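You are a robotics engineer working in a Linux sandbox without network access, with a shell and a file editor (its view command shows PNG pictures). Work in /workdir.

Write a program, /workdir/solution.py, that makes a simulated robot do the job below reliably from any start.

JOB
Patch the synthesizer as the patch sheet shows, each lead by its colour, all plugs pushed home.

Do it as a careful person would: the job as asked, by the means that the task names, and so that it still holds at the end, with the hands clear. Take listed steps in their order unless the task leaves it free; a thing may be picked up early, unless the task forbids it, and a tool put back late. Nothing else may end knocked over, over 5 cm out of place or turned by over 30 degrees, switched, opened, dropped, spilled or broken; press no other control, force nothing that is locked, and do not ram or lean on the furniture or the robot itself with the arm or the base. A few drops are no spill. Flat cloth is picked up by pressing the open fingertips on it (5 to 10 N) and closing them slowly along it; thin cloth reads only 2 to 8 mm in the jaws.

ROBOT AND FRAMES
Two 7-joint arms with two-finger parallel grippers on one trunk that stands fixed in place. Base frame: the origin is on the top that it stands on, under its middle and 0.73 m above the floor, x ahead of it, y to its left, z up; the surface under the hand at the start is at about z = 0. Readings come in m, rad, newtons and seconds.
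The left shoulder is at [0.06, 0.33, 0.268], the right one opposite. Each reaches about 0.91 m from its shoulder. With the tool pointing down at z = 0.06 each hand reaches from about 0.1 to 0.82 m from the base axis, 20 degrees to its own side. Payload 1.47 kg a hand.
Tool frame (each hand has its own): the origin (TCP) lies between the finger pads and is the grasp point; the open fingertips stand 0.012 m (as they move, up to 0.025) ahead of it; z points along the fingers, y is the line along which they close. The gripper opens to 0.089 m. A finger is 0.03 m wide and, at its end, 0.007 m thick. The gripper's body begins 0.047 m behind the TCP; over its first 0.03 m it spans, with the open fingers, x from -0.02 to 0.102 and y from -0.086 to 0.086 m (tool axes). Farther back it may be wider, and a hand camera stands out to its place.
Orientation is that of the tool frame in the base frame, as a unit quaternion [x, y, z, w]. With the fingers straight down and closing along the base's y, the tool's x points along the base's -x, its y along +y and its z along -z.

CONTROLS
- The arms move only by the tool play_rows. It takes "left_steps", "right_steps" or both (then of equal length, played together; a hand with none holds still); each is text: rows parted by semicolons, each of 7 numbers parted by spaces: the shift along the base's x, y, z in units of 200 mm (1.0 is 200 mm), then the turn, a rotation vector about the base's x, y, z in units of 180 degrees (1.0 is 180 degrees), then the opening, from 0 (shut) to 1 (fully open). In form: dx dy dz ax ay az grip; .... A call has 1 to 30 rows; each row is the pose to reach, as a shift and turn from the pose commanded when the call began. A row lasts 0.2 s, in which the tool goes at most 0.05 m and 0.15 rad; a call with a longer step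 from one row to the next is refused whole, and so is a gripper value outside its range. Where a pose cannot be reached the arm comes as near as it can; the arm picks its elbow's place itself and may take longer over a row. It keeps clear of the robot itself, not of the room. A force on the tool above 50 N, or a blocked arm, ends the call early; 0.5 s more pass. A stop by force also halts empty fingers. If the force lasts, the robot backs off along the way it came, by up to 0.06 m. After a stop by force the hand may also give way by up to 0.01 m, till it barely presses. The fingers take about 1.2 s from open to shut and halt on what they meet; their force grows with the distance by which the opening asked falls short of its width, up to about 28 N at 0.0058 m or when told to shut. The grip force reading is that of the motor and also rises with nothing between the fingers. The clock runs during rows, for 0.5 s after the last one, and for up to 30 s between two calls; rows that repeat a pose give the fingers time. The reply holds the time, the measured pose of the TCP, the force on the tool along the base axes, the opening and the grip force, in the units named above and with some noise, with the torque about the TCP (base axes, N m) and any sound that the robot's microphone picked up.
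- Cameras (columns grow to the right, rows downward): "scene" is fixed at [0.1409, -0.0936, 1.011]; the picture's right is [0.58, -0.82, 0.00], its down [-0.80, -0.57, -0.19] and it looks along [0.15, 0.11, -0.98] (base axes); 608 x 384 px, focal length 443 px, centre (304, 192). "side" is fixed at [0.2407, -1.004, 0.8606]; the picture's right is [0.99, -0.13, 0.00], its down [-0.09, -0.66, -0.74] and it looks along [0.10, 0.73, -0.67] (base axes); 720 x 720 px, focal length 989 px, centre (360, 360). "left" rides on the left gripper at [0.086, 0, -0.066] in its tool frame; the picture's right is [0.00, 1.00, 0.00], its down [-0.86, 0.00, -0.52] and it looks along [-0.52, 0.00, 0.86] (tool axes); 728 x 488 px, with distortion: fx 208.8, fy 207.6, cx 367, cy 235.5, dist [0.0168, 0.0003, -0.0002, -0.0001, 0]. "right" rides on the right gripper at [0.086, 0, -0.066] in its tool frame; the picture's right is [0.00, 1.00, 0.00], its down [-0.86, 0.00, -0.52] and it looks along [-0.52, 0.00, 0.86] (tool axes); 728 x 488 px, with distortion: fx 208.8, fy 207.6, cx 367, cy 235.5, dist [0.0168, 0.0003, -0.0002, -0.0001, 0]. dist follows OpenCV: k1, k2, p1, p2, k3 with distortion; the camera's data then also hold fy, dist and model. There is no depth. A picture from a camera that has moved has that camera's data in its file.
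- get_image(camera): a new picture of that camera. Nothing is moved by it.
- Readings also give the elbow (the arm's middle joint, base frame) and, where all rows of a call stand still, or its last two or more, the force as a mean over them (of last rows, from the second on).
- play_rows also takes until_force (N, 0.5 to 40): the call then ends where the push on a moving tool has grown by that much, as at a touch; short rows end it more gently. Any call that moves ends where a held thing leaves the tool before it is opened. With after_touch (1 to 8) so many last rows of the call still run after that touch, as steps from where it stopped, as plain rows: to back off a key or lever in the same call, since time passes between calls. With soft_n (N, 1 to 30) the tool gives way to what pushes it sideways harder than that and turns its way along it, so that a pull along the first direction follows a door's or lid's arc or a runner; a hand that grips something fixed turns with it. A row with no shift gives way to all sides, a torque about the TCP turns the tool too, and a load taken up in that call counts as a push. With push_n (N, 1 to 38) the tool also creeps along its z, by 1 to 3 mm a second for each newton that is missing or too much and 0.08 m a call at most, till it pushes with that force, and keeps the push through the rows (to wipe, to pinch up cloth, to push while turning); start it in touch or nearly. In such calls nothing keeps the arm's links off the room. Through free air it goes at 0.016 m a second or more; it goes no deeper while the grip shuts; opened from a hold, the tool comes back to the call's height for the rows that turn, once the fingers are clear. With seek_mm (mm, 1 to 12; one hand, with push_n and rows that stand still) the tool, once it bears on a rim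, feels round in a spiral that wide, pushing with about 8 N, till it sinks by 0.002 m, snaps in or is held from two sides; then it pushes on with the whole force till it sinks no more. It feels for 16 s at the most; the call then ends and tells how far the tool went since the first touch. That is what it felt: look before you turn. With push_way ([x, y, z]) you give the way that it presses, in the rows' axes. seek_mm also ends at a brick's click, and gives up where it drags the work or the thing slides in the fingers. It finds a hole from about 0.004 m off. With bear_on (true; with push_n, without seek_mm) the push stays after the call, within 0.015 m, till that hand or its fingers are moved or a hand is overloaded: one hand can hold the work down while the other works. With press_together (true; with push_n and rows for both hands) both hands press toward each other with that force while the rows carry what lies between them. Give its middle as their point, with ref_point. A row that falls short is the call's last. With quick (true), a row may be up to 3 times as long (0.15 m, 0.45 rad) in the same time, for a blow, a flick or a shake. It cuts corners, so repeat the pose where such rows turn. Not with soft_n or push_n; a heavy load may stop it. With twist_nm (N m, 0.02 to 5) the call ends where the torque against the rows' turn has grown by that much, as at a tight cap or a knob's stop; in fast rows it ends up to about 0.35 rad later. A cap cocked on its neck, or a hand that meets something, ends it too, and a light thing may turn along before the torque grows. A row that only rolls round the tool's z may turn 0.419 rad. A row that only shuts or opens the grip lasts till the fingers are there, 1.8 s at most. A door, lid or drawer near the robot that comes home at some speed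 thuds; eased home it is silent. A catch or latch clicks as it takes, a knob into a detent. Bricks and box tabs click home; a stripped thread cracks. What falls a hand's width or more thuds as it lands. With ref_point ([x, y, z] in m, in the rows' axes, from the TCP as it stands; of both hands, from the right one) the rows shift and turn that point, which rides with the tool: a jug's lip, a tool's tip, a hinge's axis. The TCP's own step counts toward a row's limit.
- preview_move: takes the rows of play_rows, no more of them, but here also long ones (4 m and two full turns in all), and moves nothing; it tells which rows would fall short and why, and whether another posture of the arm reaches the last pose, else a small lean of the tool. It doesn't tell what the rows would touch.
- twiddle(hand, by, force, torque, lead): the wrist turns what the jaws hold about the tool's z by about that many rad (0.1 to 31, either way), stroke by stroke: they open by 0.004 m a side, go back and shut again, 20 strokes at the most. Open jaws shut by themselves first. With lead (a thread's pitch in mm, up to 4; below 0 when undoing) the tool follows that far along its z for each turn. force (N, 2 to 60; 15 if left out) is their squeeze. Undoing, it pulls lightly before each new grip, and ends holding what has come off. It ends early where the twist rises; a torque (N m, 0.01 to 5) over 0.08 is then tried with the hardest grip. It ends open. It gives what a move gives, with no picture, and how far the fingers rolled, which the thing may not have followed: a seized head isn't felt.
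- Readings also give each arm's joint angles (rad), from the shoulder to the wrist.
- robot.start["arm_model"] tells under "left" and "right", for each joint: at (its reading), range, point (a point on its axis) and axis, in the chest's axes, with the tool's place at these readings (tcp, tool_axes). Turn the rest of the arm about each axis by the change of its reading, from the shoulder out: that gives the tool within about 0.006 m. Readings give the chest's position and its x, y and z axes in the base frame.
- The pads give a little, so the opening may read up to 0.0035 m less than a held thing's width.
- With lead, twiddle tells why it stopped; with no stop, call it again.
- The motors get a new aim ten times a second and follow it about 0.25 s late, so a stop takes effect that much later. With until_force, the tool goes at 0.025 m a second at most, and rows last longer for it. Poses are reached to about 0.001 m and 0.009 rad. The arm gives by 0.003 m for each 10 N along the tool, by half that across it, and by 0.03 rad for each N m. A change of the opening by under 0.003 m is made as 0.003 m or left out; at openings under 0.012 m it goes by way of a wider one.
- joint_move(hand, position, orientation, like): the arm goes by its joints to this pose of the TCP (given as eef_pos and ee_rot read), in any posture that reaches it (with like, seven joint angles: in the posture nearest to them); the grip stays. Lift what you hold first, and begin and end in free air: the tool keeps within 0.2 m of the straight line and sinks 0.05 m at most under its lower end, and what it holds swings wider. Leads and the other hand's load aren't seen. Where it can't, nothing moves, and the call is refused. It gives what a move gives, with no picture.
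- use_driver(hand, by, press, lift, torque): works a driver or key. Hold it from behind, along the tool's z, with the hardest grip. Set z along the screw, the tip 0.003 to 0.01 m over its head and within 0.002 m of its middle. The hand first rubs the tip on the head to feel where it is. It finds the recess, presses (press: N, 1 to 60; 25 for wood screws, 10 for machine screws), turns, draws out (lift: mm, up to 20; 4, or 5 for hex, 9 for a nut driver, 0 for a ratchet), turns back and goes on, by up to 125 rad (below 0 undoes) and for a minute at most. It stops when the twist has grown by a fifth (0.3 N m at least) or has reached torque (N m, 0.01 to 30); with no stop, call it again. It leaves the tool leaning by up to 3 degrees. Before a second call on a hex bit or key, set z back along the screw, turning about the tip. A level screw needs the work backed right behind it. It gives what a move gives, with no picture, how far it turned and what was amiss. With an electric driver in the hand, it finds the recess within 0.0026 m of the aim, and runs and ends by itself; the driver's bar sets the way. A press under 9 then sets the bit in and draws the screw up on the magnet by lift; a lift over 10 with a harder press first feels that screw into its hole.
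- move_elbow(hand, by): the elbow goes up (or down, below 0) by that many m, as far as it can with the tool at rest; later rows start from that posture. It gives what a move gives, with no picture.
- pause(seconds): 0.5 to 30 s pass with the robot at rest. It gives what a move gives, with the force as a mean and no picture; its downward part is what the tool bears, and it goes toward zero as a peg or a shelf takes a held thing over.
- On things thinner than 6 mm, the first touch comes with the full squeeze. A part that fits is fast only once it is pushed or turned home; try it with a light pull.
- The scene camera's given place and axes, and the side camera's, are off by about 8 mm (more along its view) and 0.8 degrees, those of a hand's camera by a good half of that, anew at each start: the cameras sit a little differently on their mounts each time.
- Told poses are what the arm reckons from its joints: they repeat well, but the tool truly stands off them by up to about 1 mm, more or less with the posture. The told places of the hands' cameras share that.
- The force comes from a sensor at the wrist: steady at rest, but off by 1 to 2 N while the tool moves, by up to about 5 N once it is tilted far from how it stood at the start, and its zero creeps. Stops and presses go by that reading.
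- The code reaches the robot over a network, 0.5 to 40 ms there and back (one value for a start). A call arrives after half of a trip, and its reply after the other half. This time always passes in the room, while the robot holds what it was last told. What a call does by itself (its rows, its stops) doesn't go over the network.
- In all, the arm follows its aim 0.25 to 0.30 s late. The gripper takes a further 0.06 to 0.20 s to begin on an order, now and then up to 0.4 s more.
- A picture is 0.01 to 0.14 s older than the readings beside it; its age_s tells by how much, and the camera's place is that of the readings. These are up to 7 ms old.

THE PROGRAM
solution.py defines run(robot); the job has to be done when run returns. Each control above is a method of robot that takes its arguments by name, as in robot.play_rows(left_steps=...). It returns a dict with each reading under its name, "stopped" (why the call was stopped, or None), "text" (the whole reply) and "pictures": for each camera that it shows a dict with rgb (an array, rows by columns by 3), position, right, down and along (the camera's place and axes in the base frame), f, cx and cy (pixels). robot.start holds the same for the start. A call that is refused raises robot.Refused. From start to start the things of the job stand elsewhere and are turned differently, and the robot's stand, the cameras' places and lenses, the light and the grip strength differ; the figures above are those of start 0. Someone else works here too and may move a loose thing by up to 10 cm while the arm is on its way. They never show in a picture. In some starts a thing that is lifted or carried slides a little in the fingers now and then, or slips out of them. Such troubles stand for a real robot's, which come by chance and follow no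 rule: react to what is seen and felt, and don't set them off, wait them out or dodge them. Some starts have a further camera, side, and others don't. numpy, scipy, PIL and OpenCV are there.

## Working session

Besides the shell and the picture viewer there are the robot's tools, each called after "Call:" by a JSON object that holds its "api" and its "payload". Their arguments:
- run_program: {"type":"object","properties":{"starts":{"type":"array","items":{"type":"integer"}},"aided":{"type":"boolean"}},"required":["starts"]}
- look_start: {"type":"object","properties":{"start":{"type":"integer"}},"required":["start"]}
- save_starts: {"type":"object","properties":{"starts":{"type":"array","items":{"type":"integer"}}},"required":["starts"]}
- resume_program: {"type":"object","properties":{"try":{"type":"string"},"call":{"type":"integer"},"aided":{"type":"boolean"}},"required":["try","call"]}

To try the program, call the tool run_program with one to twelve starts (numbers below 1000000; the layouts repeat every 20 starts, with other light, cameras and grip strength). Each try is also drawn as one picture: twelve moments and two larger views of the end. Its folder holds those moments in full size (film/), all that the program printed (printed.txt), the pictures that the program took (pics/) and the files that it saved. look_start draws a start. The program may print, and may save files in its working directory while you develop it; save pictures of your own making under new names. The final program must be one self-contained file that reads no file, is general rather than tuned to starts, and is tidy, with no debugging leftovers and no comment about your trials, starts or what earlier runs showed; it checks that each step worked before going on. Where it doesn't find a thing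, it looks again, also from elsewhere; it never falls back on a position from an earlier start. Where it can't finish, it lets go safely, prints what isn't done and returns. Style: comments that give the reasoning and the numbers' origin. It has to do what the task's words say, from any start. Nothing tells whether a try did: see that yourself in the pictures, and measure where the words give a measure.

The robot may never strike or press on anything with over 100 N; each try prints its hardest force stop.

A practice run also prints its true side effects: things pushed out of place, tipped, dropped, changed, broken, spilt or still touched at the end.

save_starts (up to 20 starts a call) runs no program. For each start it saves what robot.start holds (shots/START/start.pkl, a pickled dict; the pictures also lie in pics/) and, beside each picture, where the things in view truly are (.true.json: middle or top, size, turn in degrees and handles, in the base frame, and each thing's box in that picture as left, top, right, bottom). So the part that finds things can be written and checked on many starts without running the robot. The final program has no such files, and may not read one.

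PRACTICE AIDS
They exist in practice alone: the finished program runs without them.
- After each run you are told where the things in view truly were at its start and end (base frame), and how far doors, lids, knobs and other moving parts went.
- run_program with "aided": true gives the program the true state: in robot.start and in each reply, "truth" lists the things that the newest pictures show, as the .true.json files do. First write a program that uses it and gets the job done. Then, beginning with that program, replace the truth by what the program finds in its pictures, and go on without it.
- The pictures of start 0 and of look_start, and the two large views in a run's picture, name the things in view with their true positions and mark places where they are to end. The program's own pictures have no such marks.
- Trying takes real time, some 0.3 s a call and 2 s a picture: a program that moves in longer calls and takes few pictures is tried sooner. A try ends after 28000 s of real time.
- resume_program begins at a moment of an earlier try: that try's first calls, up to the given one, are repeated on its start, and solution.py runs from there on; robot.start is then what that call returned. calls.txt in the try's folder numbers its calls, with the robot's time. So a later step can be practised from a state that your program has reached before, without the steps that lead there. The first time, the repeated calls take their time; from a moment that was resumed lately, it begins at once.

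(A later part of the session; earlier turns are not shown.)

View /workdir/mine/z.png

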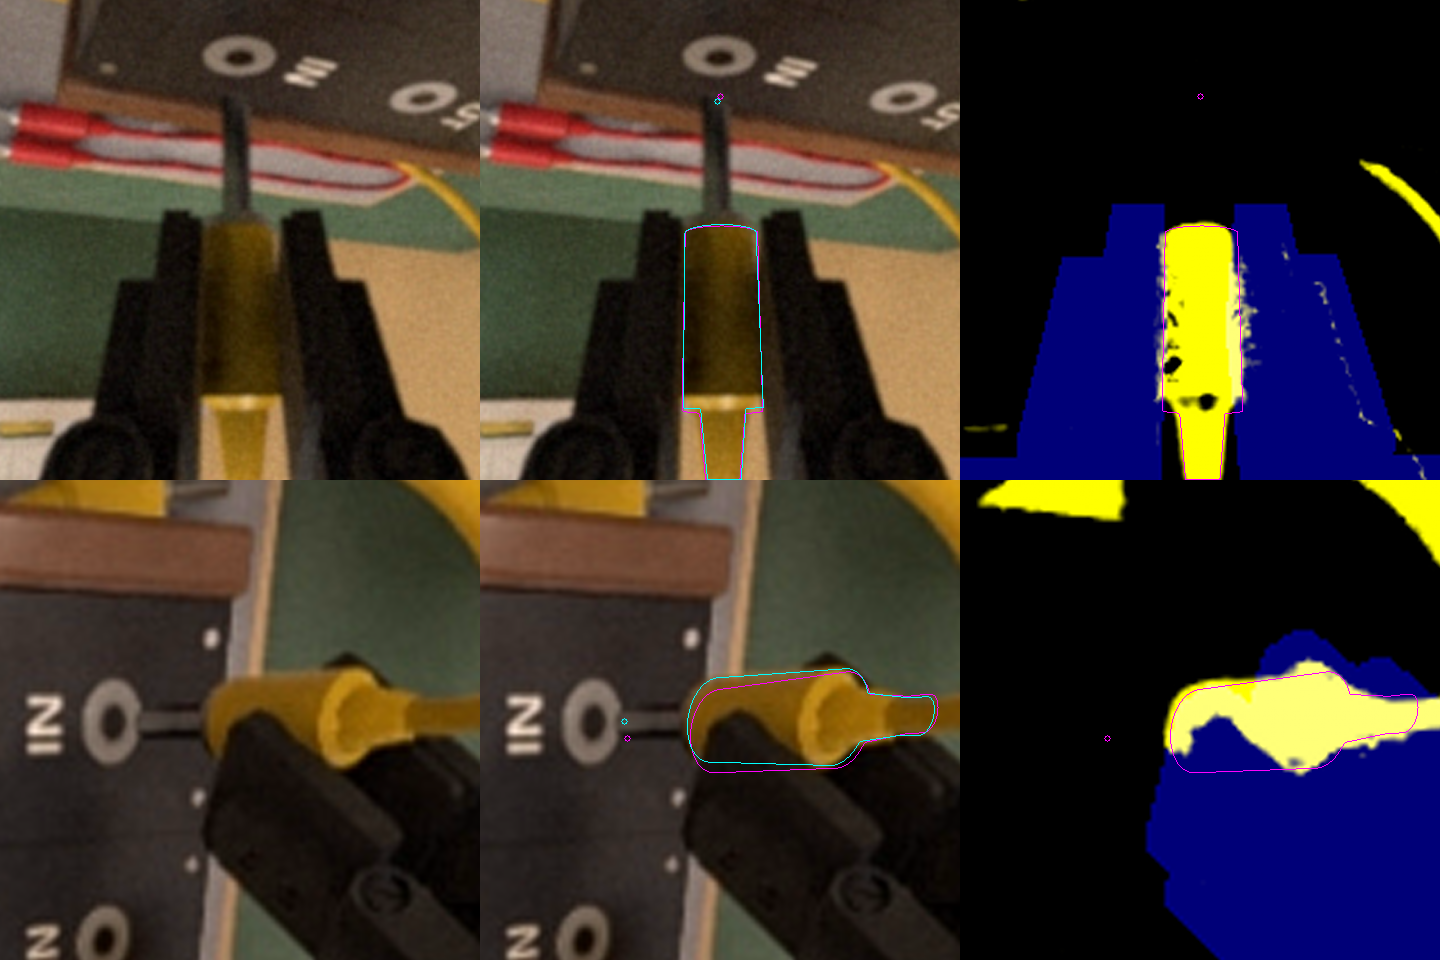

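```bash
cd /workdir; ls; ls runs dev src; wc -l src/*; cat src/a_head.py src/b_see.py
```

```text
build.sh
dev
mine
mont.py
pics
runs
shots
solution.py
src
start0
dev:
base0.py
base1.py
clean.py
debug.py
e1.py
e2.py
e3.py
e4.py
k1.py
k2.py
kin.py
m1.py
m2.py
m3.py
m4.py
m5.py
m6.py
pp.py
rv.py
t1.py
t2.py
t3.py
t4.py
t5.py
v1.py
v2.py

runs:
002_start0
003_start0
004_start0
005_start0
007_start0
008_start0

src:
a_head.py
b_see.py
c_move.py
d_job.py
  125 src/a_head.py
  409 src/b_see.py
  419 src/c_move.py
  570 src/d_job.py
 1523 total
"""Patch a desktop synthesizer as its patch sheet shows.

The hand cameras find the panel, calibrate themselves on its jack rings and read the sheet.
Each plug is then taken by its barrel with the hand leaning over its cord, so that it can be
stood upright over the jack with the hand still clear of the panel. A plug that lies too near
the case for that grip is first laid down in a freer place. Over the jack both cameras measure
how the plug sits in the fingers; then it is pushed in until it snaps home.

Lengths are in metres, forces in newtons, and angles in degrees except for the joints'.
"""
import functools
import itertools
from collections import namedtuple

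import cv2
import numpy as np
from scipy.optimize import least_squares
from scipy.spatial.transform import Rotation

X, Y, Z = np.eye(3)
DOWN = np.diag([-1.0, 1.0, -1.0])  # the tool's axes with the fingers straight down

# The things, as measured in rectified pictures. The synthesizer's frame has its origin on the
# bench under the middle of the case, with x away from the robot and y to the left.
BOARD_Z, PANEL_Z = 0.009, 0.0665
BOARD = ((-0.160, -0.370, -0.1), (0.160, 0.370, BOARD_Z))
CASE = ((-0.098, -0.164, -0.1), (0.098, 0.164, PANEL_Z))
CHEEKS = (((-0.098, 0.150, -0.1), (0.098, 0.164, 0.070)),
          ((-0.098, -0.164, -0.1), (0.098, -0.150, 0.070)))
KNOBS = ((0.036, -0.137, 0.0), (0.060, 0.137, 0.081))
ROWS = {"OUT": -0.006, "IN": -0.061}
JACKS = {(row, column): np.array([x, 0.125 - 0.05 * column, PANEL_Z])
         for row, x in ROWS.items() for column in range(6)}
RING = (0.0040, 0.0086)  # inner and outer radius of the bright ring round a jack

# The sheet leans back by 60 degrees and draws the six modules in the panel's own order.
SHEET_WIDTH, SHEET_LENGTH, SHEET_LEAN = 0.42, 0.304, 60
SHEET_PITCH, SHEET_ROWS, SHEET_HEADER = 0.0645, {"OUT": 0.1746, "IN": 0.124}, 0.254

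# A plug, along its axis from the middle of its coloured barrel toward the tip.
TAIL, SHOULDER, COLLAR, TIP = -0.0305, -0.0165, 0.0185, 0.0475
BARREL_RADIUS, PIN_RADIUS = 0.0075, 0.0032
HOME_Z = PANEL_Z + 0.018  # the barrel's middle once the collar is down on the jack
CORD_LENGTH = 0.42

# Each lead's hue with its tolerance, and the saturation that tells it from the most similar
# things near by (the wall and the board's rim for yellow, the bench mat for green).
COLOURS = {"red": (358, 14, 0.47), "yellow": (49, 11, 0.54),
           "green": (134, 22, 0.42), "blue": (224, 20, 0.40)}

Plug = namedtuple("Plug", "centre axis")  # the barrel's middle, and the way the tip points
Pose = namedtuple("Pose", "at axes")      # a frame's origin and its axes as columns

# A hand camera's nominal place in its tool frame (right, down and along as columns).
CAMERA = Pose(np.array([0.086, 0, -0.066]),
              np.array([[0, 1, 0], [-0.856, 0, -0.517], [-0.517, 0, 0.856]]).T)


class Trouble(Exception):
    """A step did not work; the caller may look again and retry."""


def unit(v):
    return v / np.linalg.norm(v, axis=-1, keepdims=True)


def turn(axis, degrees):
    return Rotation.from_rotvec(np.radians(degrees) * unit(np.asarray(axis, float))).as_matrix()


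def angle_between(a, b):
    return np.degrees(np.arccos(np.clip(np.sum(unit(a) * unit(b), axis=-1), -1, 1)))


def turn_between(a, b):
    """The rotation vector (rad) that takes the axes a to the axes b."""
    return Rotation.from_matrix(b @ a.T).as_rotvec()


def to_world(frame, points):
    return np.asarray(points) @ frame.axes.T + frame.at


def to_frame(frame, points):
    return (np.asarray(points) - frame.at) @ frame.axes


def box_corners(box):
    return np.array(list(itertools.product(*zip(*box))))


def box_distance(points, box):
    low, high = np.array(box)
    beyond = np.maximum(low - points, points - high)
    return np.linalg.norm(np.maximum(beyond, 0), axis=-1) + np.minimum(beyond.max(axis=-1), 0)


def segment_distance(points, a, b):
    share = np.clip((points - a) @ (b - a) / np.sum((b - a) ** 2), 0, 1)
    return np.linalg.norm(points - a - share[..., None] * (b - a), axis=-1)


def plug_points(plug, start=TAIL, end=TIP):
    return plug.centre + np.linspace(start, end, 10)[:, None] * plug.axis


def gripper_boxes(opening):
    """The gripper's outline in the tool frame, measured in side views; the fingertips first."""
    w = opening / 2
    finger = [((-0.0155, w, 0.012), (0.0155, w + 0.007, 0.025)),
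              ((-0.0155, w, -0.018), (0.0155, w + 0.0135, 0.012)),
              ((-0.012, w, -0.030), (0.012, w + 0.022, -0.018)),
              ((-0.012, w, -0.038), (0.012, w + 0.036, -0.030)),
              ((-0.012, w, -0.075), (0.012, w + 0.050, -0.038))]
    boxes = []
    for (x0, y0, z0), (x1, y1, z1) in finger:
        boxes += [((x0, y0, z0), (x1, y1, z1)), ((x0, -y1, z0), (x1, -y0, z1))]
    return boxes + [((-0.026, -0.040, -0.075), (0.026, 0.040, -0.050)),   # palm
                    ((-0.038, -0.052, -0.158), (0.038, 0.052, -0.075)),   # body
                    ((-0.038, -0.038, -0.200), (0.038, 0.038, -0.158)),   # flange
                    ((-0.057, -0.017, -0.122), (-0.035, 0.017, -0.084)),  # box on the body
                    ((0.035, -0.013, -0.130), (0.085, 0.013, -0.090)),    # camera bracket
                    ((0.076, -0.013, -0.100), (0.108, 0.013, -0.068))]    # camera


# ---------------------------------------------------------------------------------- seeing

class Camera:
    """What has been learnt about a hand's camera."""

    def __init__(self):
        self.mount = np.zeros(6)  # shift and turn (rad) from its told place, in its own axes
        self.gains = np.ones(3)   # white balance


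class View:
    """A hand camera's picture, with the geometry that is needed to measure in it."""

    def __init__(self, picture, camera, grippers):
        """grippers: the pose and the opening of each hand, which may hide things."""
        self.picture, self.camera, self.grippers = picture, camera, grippers
        self.rgb = picture["rgb"].astype(np.float32)
        self.grey = self.rgb.mean(axis=2)
        self.height, self.width = self.grey.shape
        self.focal = np.array([picture["f"], picture["fy"]])
        self.middle = np.array([picture["cx"], picture["cy"]])
        self.masks = {}
        self.place(camera.mount)
        self.covered = self.gripper_mask()

    def place(self, mount):
        told = np.column_stack([self.picture[k] for k in ("right", "down", "along")])
        self.at = self.picture["position"] + told @ mount[:3]
        self.axes = told @ Rotation.from_rotvec(mount[3:]).as_matrix()

    def project(self, points):
        """Pixel and depth of each point."""
        local = to_frame(self, points)
        depth = local[..., 2]
        x, y = (np.clip(local[..., i] / np.maximum(depth, 1e-3), -8, 8) for i in (0, 1))
        k1, k2, p1, p2, k3 = self.picture["dist"]
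        r2 = x * x + y * y
        radial = 1 + r2 * (k1 + r2 * (k2 + r2 * k3))
        bent = np.stack([x * radial + 2 * p1 * x * y + p2 * (r2 + 2 * x * x),
                         y * radial + 2 * p2 * x * y + p1 * (r2 + 2 * y * y)], axis=-1)
        return self.middle + self.focal * bent, depth

    def rays(self, pixels):
        scaled = ((np.asarray(pixels) - self.middle) / self.focal).reshape(-1, 1, 2)
        flat = cv2.undistortPoints(scaled, np.eye(3), np.asarray(self.picture["dist"]))[:, 0]
        return unit(np.column_stack([flat, np.ones(len(flat))])) @ self.axes.T

    def lookup(self, image, points, outside=0):
        """The image's value at the pixel nearest to each point."""
        pixels, depth = self.project(points)
        u, v = np.moveaxis(np.rint(pixels).astype(int), -1, 0)
        inside = (depth > 0.02) & (u >= 0) & (u < self.width) & (v >= 0) & (v < self.height)
        values = image[np.where(inside, v, 0), np.where(inside, u, 0)]
        return np.where(inside if image.ndim == 2 else inside[..., None], values, outside)

    def rectify(self, image, frame, xs, ys, z):
        """The image as it falls on a level plane: rows along the frame's x, columns along y."""
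        grid = np.stack(np.broadcast_arrays(xs[:, None], ys[None], z), axis=-1)
        pixels = self.project(to_world(frame, grid))[0].astype(np.float32)
        return cv2.remap(image, pixels[..., 0], pixels[..., 1], cv2.INTER_LINEAR)

    def gripper_mask(self):
        mask = np.zeros(self.grey.shape, np.uint8)
        mask[450:] = 1  # the camera's own gripper body fills the last rows
        for pose, opening in self.grippers:
            for box in gripper_boxes(opening):
                pixels, depth = self.project(to_world(pose, box_corners(box)))
                if depth.min() > 0.03:
                    cv2.fillConvexPoly(mask, cv2.convexHull(np.rint(pixels).astype(np.int32)), 1)
        return cv2.dilate(mask, np.ones((5, 5), np.uint8)) > 0

    def shows(self, points):
        return ~self.lookup(self.covered, points, True)

    def mask(self, colour):
        """How much of each pixel has a lead's colour, from 0 to 1."""
        if colour not in self.masks:
            rgb = cv2.GaussianBlur(self.rgb * self.camera.gains.astype(np.float32), (0, 0), 0.6)
            hue, saturation, value = cv2.split(cv2.cvtColor(rgb, cv2.COLOR_RGB2HSV))
            saturation *= value / (value + 6)  # grain alone gives dark pixels a colour
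            for name, (own, tolerance, least) in COLOURS.items():
                off = np.abs((hue - own + 180) % 360 - 180)
                self.masks[name] = (np.clip((tolerance - off) / 6 + 0.5, 0, 1)
                                    * np.clip((saturation - least) / 0.2 + 0.5, 0, 1))
        return self.masks[colour]


def balance_white(view, synth):
    """The board is a neutral grey, and the median passes over what lies on it."""
    spots = np.array([(x, y, BOARD_Z) for x in np.arange(-0.145, 0.15, 0.005)
                      for y in np.arange(-0.35, 0.35, 0.005) if x < -0.125 or abs(y) > 0.24])
    spots = to_world(synth, spots)
    spots = spots[view.shows(spots)]
    if len(spots) < 100:
        raise Trouble("too little of the board is in view")
    grey = np.median(view.lookup(view.rgb, spots), axis=0)
    view.camera.gains = grey.mean() / grey


def ring_scores(image, step):
    """Normalised correlation of a rectified picture with a jack's ring."""
    reach = int(0.0115 / step)
    r = np.hypot(*np.mgrid[-reach:reach + 1, -reach:reach + 1]) * step
    window = (r < 0.0115).astype(np.float32)
    window /= window.sum()
    ring = np.clip(np.minimum(r - RING[0], RING[1] - r) / 0.001 + 0.5, 0, 1)
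    ring -= np.sum(ring * window)
    ring /= np.sqrt(np.sum(ring ** 2 * window))
    spread = cv2.filter2D(image ** 2, -1, window) - cv2.filter2D(image, -1, window) ** 2
    # The floor under the spread keeps the grain on a plain surface from scoring.
    return cv2.filter2D(image, -1, ring * window) / np.sqrt(np.maximum(spread, 0) + 9)


def find_panel(view, jacks):
    """Search the whole picture for these jacks' rings: the mean score, and the frame."""
    step = 0.0015
    xs, ys = np.arange(0.0, 0.7, step), np.arange(-0.5, 0.5, step)
    flat = view.rectify(view.grey, Pose(np.zeros(3), np.eye(3)), xs, ys, PANEL_Z)
    # The blur and widening allow for a camera that is not yet calibrated.
    scores = cv2.dilate(np.maximum(ring_scores(flat, step), 0), np.ones((3, 3), np.uint8))
    scores = cv2.GaussianBlur(scores, (0, 0), 0.7)
    best = (0.0, None)
    for yaw in np.arange(-45, 46, 1.5):
        axes = turn(Z, yaw)
        shifts = [np.rint((axes @ JACKS[jack])[:2] / step).astype(int) for jack in jacks]
        total = sum(np.roll(scores, -shift, axis=(0, 1)) for shift in shifts) / len(jacks)
        i, j = np.unravel_index(total.argmax(), total.shape)
        if total[i, j] > best[0]:
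            best = (total[i, j], Pose(np.array([xs[i], ys[j], 0.0]), axes))
    return best


def find_rings(view, synth, jacks, reach):
    """The pixels at the middle of those jacks' rings that show clearly near their places."""
    step, found = 0.0005, {}
    border = int(0.012 / step)
    span = np.arange(-reach - border * step, reach + border * step, step)
    for jack in jacks:
        x, y, z = JACKS[jack]
        rim = [(x + dx, y + dy, z) for dx in (-0.008, 0.008) for dy in (-0.008, 0.008)]
        if not view.shows(to_world(synth, rim)).all():
            continue
        scores = ring_scores(view.rectify(view.grey, synth, x + span, y + span, z), step)
        inner = scores[border:-border, border:-border]
        i, j = np.unravel_index(inner.argmax(), inner.shape)
        if inner[i, j] > 0.72 and 0 < i < len(inner) - 1 and 0 < j < len(inner) - 1:
            fine = [0.5 * (a - c) / (a - 2 * b + c)
                    for a, b, c in (inner[i - 1:i + 2, j], inner[i, j - 1:j + 2])]
            dx, dy = span[[i + border, j + border]] + step * np.array(fine)
            found[jack] = view.project(to_world(synth, (x + dx, y + dy, z)))[0]
    return found


def fit_panel(sightings, synth, cameras=()):
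    """Fit the synthesizer's frame, and these cameras' mounts, to (view, rings) pairs."""
    # The cameras sit about 4 mm and half a degree off their told places.
    expected = np.array([0.004] * 3 + [0.008] * 3)

    def apply(values):
        for camera, mount in zip(cameras, values[3:].reshape(-1, 6)):
            camera.mount = mount * expected
        for view, _ in sightings:
            if view.camera in cameras:
                view.place(view.camera.mount)
        return Pose(synth.at + 0.001 * np.array([*values[:2], 0]), turn(Z, values[2]) @ synth.axes)

    def misses(values):
        frame = apply(values)
        pixels = [view.project(to_world(frame, [JACKS[jack] for jack in rings]))[0]
                  - list(rings.values()) for view, rings in sightings if rings]
        return np.concatenate([np.concatenate(pixels).ravel() / 0.5, values[3:]])

    first = np.concatenate([np.zeros(3)] + [camera.mount / expected for camera in cameras])
    fit = least_squares(misses, first, loss="soft_l1")
    return apply(fit.x), 0.5 * np.median(np.abs(fit.fun))


def anchor(view, synth, rings, near):
    """Shift a view so that the rings next to a point fall where they are seen.

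    This cancels the millimetre by which an arm's told pose is off in that posture.
    """
    places = to_world(synth, [JACKS[jack] for jack in rings])
    rays = view.rays(list(rings.values()))
    weights = 1 / (1 + (np.linalg.norm(places - near, axis=1) / 0.06) ** 2)
    across = (np.eye(3) - rays[:, :, None] * rays[:, None, :]) * weights[:, None, None]
    view.at = view.at + np.linalg.solve(across.sum(axis=0) + 0.05 * np.eye(3),
                                        np.einsum("nij,nj->i", across, places - view.at))


def sheet_points(across, up):
    """Points on the paper in the sheet's frame, which lies at the middle of its lower edge."""
    across, up = np.broadcast_arrays(across, up)
    lean = np.radians(SHEET_LEAN)
    return np.stack([up * np.cos(lean), across, up * np.sin(lean)], axis=-1)


def read_sheet(view):
    """The sheet's frame and, for each colour, the two jacks that the sheet draws in it."""
    across = np.array([(2.5 - column) * SHEET_PITCH for _, column in JACKS])
    up = np.array([SHEET_ROWS[row] for row, _ in JACKS])
    rgb = view.rgb * view.camera.gains.astype(np.float32)
    darkest = cv2.GaussianBlur(rgb.min(axis=2), (0, 0), 1.2)
    ink = 1 - darkest / (cv2.dilate(darkest, np.ones((25, 25), np.uint8)) + 1)
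    ink[view.covered] = 0

    def inked(places, axes, dy, dup):
        return view.lookup(ink, places[:, None] + sheet_points(across + dy, up + dup) @ axes.T)

    def search(middle, yaws, reach, step):
        """Every jack is drawn as a dot with bare paper beside it, below the header strip."""
        span = np.arange(-reach, reach + step / 2, step)
        places = middle + np.array(list(itertools.product(span, span, [0])))
        best = (-np.inf, None, None)
        for yaw in yaws:
            axes = turn(Z, yaw)
            dots = sum(inked(places, axes, dy, dup) for dy, dup in
                       ((0.004, 0), (-0.004, 0), (0, 0.004), (0, -0.004))) / 4
            paper = sum(inked(places, axes, dy, dup) for dy, dup in
                        ((0.017, 0), (-0.017, 0), (0.006, -0.014), (-0.006, -0.014))) / 4
            header = inked(places, axes, 0.026, SHEET_HEADER - up)
            scores = np.minimum(dots - paper, 0.5).mean(axis=1) + 0.2 * header.mean(axis=1)
            if scores.max() > best[0]:
                best = (scores.max(), places[scores.argmax()], yaw)
        return best[1:]

    ahead = view.at + view.axes[:, 2] * (0.15 - view.at[2]) / view.axes[2, 2]
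    place, yaw = search(np.array([ahead[0] - 0.08, ahead[1], 0]), range(-24, 25, 4), 0.16, 0.005)
    place, yaw = search(place, yaw + np.arange(-3, 4), 0.008, 0.001)
    sheet = Pose(place, turn(Z, yaw))

    disc = np.array([(dy, dup) for dy in np.linspace(-0.006, 0.006, 7)
                     for dup in np.linspace(-0.005, 0.005, 7)])
    spots = to_world(sheet, sheet_points(across[:, None] + disc[:, 0], up[:, None] + disc[:, 1]))
    if not view.shows(spots).all():
        raise Trouble("part of the sheet is hidden")
    patch = {}
    for colour in COLOURS:
        filled = view.lookup(view.mask(colour), spots).mean(axis=1)
        patch[colour] = [jack for jack, share in zip(JACKS, filled) if share > 0.55]
        if sorted(row for row, _ in patch[colour]) != ["IN", "OUT"]:
            raise Trouble(f"the sheet's {colour} lead is not clear")
    return sheet, patch


def plug_outline(eye, rays, centres, axes):
    """For each plug and ray: how far the ray passes outside the plug's coloured part, and
    where along the plug it passes."""
    offsets = centres - eye
    cos = axes @ rays.T
    sin = np.sqrt(np.maximum(1 - cos ** 2, 1e-4))
    across = np.abs(np.cross(axes, offsets) @ rays.T) / sin
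    along = (cos * (offsets @ rays.T) - np.sum(offsets * axes, axis=1)[:, None]) / sin ** 2

    def cylinder(start, end, radius):
        cap = np.sqrt(np.maximum(radius ** 2 - across ** 2, 0)) * np.abs(cos)
        return np.maximum(across - radius, np.maximum(start - along, along - end) * sin - cap)

    sleeve = np.interp(along, (TAIL, SHOULDER), (0.0028, 0.0043))
    coloured = np.minimum(cylinder(SHOULDER, -SHOULDER, BARREL_RADIUS),
                          cylinder(TAIL - 0.004, SHOULDER, sleeve))
    metal = np.minimum(cylinder(-SHOULDER, COLLAR, 0.006), cylinder(COLLAR, TIP, PIN_RADIUS))
    return np.where(cos < 0, np.maximum(coloured, -metal), coloured), along


def behind_case(synth, eye, points):
    """Whether the synthesizer stands between the eye and each point."""
    start = to_frame(synth, eye)
    way = to_frame(synth, points) - start
    case = np.array(CASE) + [[-0.003, -0.003, 0], [0.003, 0.003, 0.005]]  # with cheeks and doubt
    ends = (case[:, None] - start) / np.where(way == 0, 1e-9, way)
    enter, leave = ends.min(axis=0).max(axis=-1), ends.max(axis=0).min(axis=-1)
    return (enter < leave) & (enter < 1) & (leave > 0)


class Evidence:
    """The pixels of one view round a point, to compare with the outline of a plug."""

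    def __init__(self, view, colour, synth, centre):
        self.eye = view.at
        self.range = np.linalg.norm(centre - view.at)
        pixels = view.project(centre + box_corners(((-0.03,) * 3, (0.03,) * 3)))[0]
        low = np.maximum(pixels.min(axis=0).astype(int), 0)
        high = np.minimum(pixels.max(axis=0).astype(int), (view.width, view.height))
        stride = 2 if self.range < 0.14 else 1
        u, v = (a.ravel() for a in np.meshgrid(*map(np.arange, low, high, (stride, stride))))
        self.pixel = self.range / view.focal[0]
        self.rays = view.rays(np.column_stack([u, v])) if len(u) else np.zeros((0, 3))
        self.seen = view.mask(colour)[v, u]
        # Where something else may be in front, the lack of colour tells nothing.
        others = sum(view.mask(other)[v, u] for other in COLOURS if other != colour)
        self.hidden = (view.covered[v, u] | (others > 0.3)
                       | behind_case(synth, view.at, view.at + self.rays * (self.range - 0.01)))
        self.keep(np.linalg.norm(np.cross(self.rays, centre - view.at), axis=1) < 0.038)

    def keep(self, chosen):
        self.rays, self.seen, self.hidden = self.rays[chosen], self.seen[chosen], self.hidden[chosen]

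    def outline(self, plug):
        return (a[0] for a in plug_outline(self.eye, self.rays, plug.centre[None], plug.axis[None]))

    def misses(self, outside, blur):
        """The colour that the outline predicts, less the colour seen."""
        miss = 0.5 - 0.5 * np.tanh(outside / blur) - self.seen
        return np.where(self.hidden, np.minimum(miss, 0), miss)

    def match(self, plug):
        """The share of the plug in plain view, and how well the colour fills just that outline."""
        outside, along = self.outline(plug)
        inside = outside < -0.6 * self.pixel
        border = (outside > self.pixel) & (outside < self.pixel + 0.004) & (along > TAIL)
        plain = inside & (~self.hidden | (self.seen > 0.5))
        if plain.sum() < 8 or not border.any():
            return 0.0, 0.0
        return plain.sum() / inside.sum(), self.seen[plain].mean() - self.seen[border].mean()


def fit_plug(views, colour, synth, plug):
    """Refine a plug's pose on its outline in the views. Gives the pose and each view's match."""
    first = plug
    # One view cannot tell depth, so there the plug keeps its height and its slope.
    stiffness = np.array([1, 1, 1 if len(views) > 1 else 400])
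    for blur in (0.0022, 0.0):
        evidence = [Evidence(view, colour, synth, plug.centre) for view in views]
        for item in evidence:
            outside, along = item.outline(plug)
            item.keep((outside < 0.005 + 2 * blur) & (along > TAIL))
        base, sideways = plug, np.linalg.svd(plug.axis[None])[2][1:]

        def moved(values):
            return Plug(base.centre + 0.001 * values[:3],
                        unit(base.axis + 0.05 * values[3:5] @ sideways))

        def misses(values):
            trial = moved(values)
            # A threshold makes an outline a little too wide or narrow: one value for each view.
            parts = [item.misses(next(item.outline(trial)) + 0.5 * item.pixel * bias,
                                 max(blur, item.pixel)) for item, bias in zip(evidence, values[5:])]
            return np.concatenate(parts + [0.3 * values[5:],
                                           25 * stiffness * (trial.centre - first.centre),
                                           0.7 * stiffness * (trial.axis - first.axis)])

        plug = moved(least_squares(misses, np.zeros(5 + len(views)), loss="soft_l1", f_scale=0.3,
                                   ftol=1e-4, max_nfev=25).x)
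    return plug, np.array([Evidence(view, colour, synth, plug.centre).match(plug) for view in views])


def is_plug(matches, views_needed=2):
    """Whether enough views show the plug plainly, and none that could see it speaks against it."""
    plain = matches[matches[:, 0] > 0.35, 1]
    return len(plain) >= views_needed and plain.min() > 0.42 and plain.mean() > 0.58


def guess_plug(views, colour, synth, point):
    """The pose near a point whose outline best fills the colour, from all directions."""
    count = np.arange(160)
    z, spin = 1 - (count + 0.5) / 80, count * np.pi * (3 - np.sqrt(5))  # an even spiral
    ways = np.column_stack([np.sqrt(1 - z * z) * np.cos(spin), np.sqrt(1 - z * z) * np.sin(spin), z])
    axes = np.tile(ways, (5, 1))
    centres = point + axes * np.repeat(np.linspace(-0.010, 0.010, 5), len(ways))[:, None]
    costs = np.zeros(len(axes))
    for view in views:
        item = Evidence(view, colour, synth, point)
        item.keep(slice(None, None, len(item.rays) // 700 + 1))
        if len(item.rays):
            outside = plug_outline(item.eye, item.rays, centres, axes)[0]
            costs += np.mean(item.misses(outside, 0.002) ** 2, axis=1)
    return Plug(centres[costs.argmin()], axes[costs.argmin()])


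def find_plugs(views, colour, synth, wanted):
    """The plugs of a colour that two or more views agree on, at the places that wanted allows."""
    # A barrel is three times as thick as its cord: it lies where every view shows thick colour.
    thickness = []
    for view in views:
        solid = cv2.morphologyEx((view.mask(colour) > 0.5).astype(np.uint8), cv2.MORPH_CLOSE,
                                 np.ones((3, 3), np.uint8))
        thickness.append(cv2.distanceTransform(solid, cv2.DIST_L2, 5))
    candidates = []
    for view, thick in zip(views, thickness):
        smooth = cv2.GaussianBlur(thick, (0, 0), 1.5)
        v, u = np.nonzero((smooth == cv2.dilate(smooth, np.ones((11, 11), np.uint8))) & (thick > 2.5))
        for ray in view.rays(np.column_stack([u, v])) if len(u) else ():
            points = view.at + ray * np.arange(0.08, 0.6, 0.002)[:, None]
            points = points[wanted(points)]
            radii = np.array([other.lookup(image, points) * other.project(points)[1] / other.focal[0]
                              for other, image in zip(views, thickness)])
            score = np.sort(np.where(radii < 0.013, np.minimum(radii, BARREL_RADIUS), 0), axis=0)
            if len(points) and score[-2].max() > 0.004:
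                best = (score[-2] + 0.5 * score.sum(axis=0)).argmax()
                candidates.append((score[-2, best], points[best]))
    found, tried = [], []
    for _, point in sorted(candidates, key=lambda candidate: -candidate[0]):
        if len(tried) == 10 or any(np.linalg.norm(point - other) < 0.012 for other in tried):
            continue
        tried.append(point)
        plug, matches = fit_plug(views, colour, synth, guess_plug(views, colour, synth, point))
        if is_plug(matches) and wanted(plug.centre[None])[0]:
            found.append((np.sum(matches[:, 0] * matches[:, 1]), plug))
    plugs = []
    for _, plug in sorted(found, key=lambda entry: -entry[0]):
        # Lines of sight to two different plugs also cross: a blob can serve only one plug.
        sights = [(view.at, view.at + unit(plug.centre - view.at)) for view in views]
        if not any(segment_distance(plug_points(other, SHOULDER, COLLAR), *sight).min() < 0.006
                   for other in plugs for sight in sights):
            plugs.append(plug)
    return plugs
```

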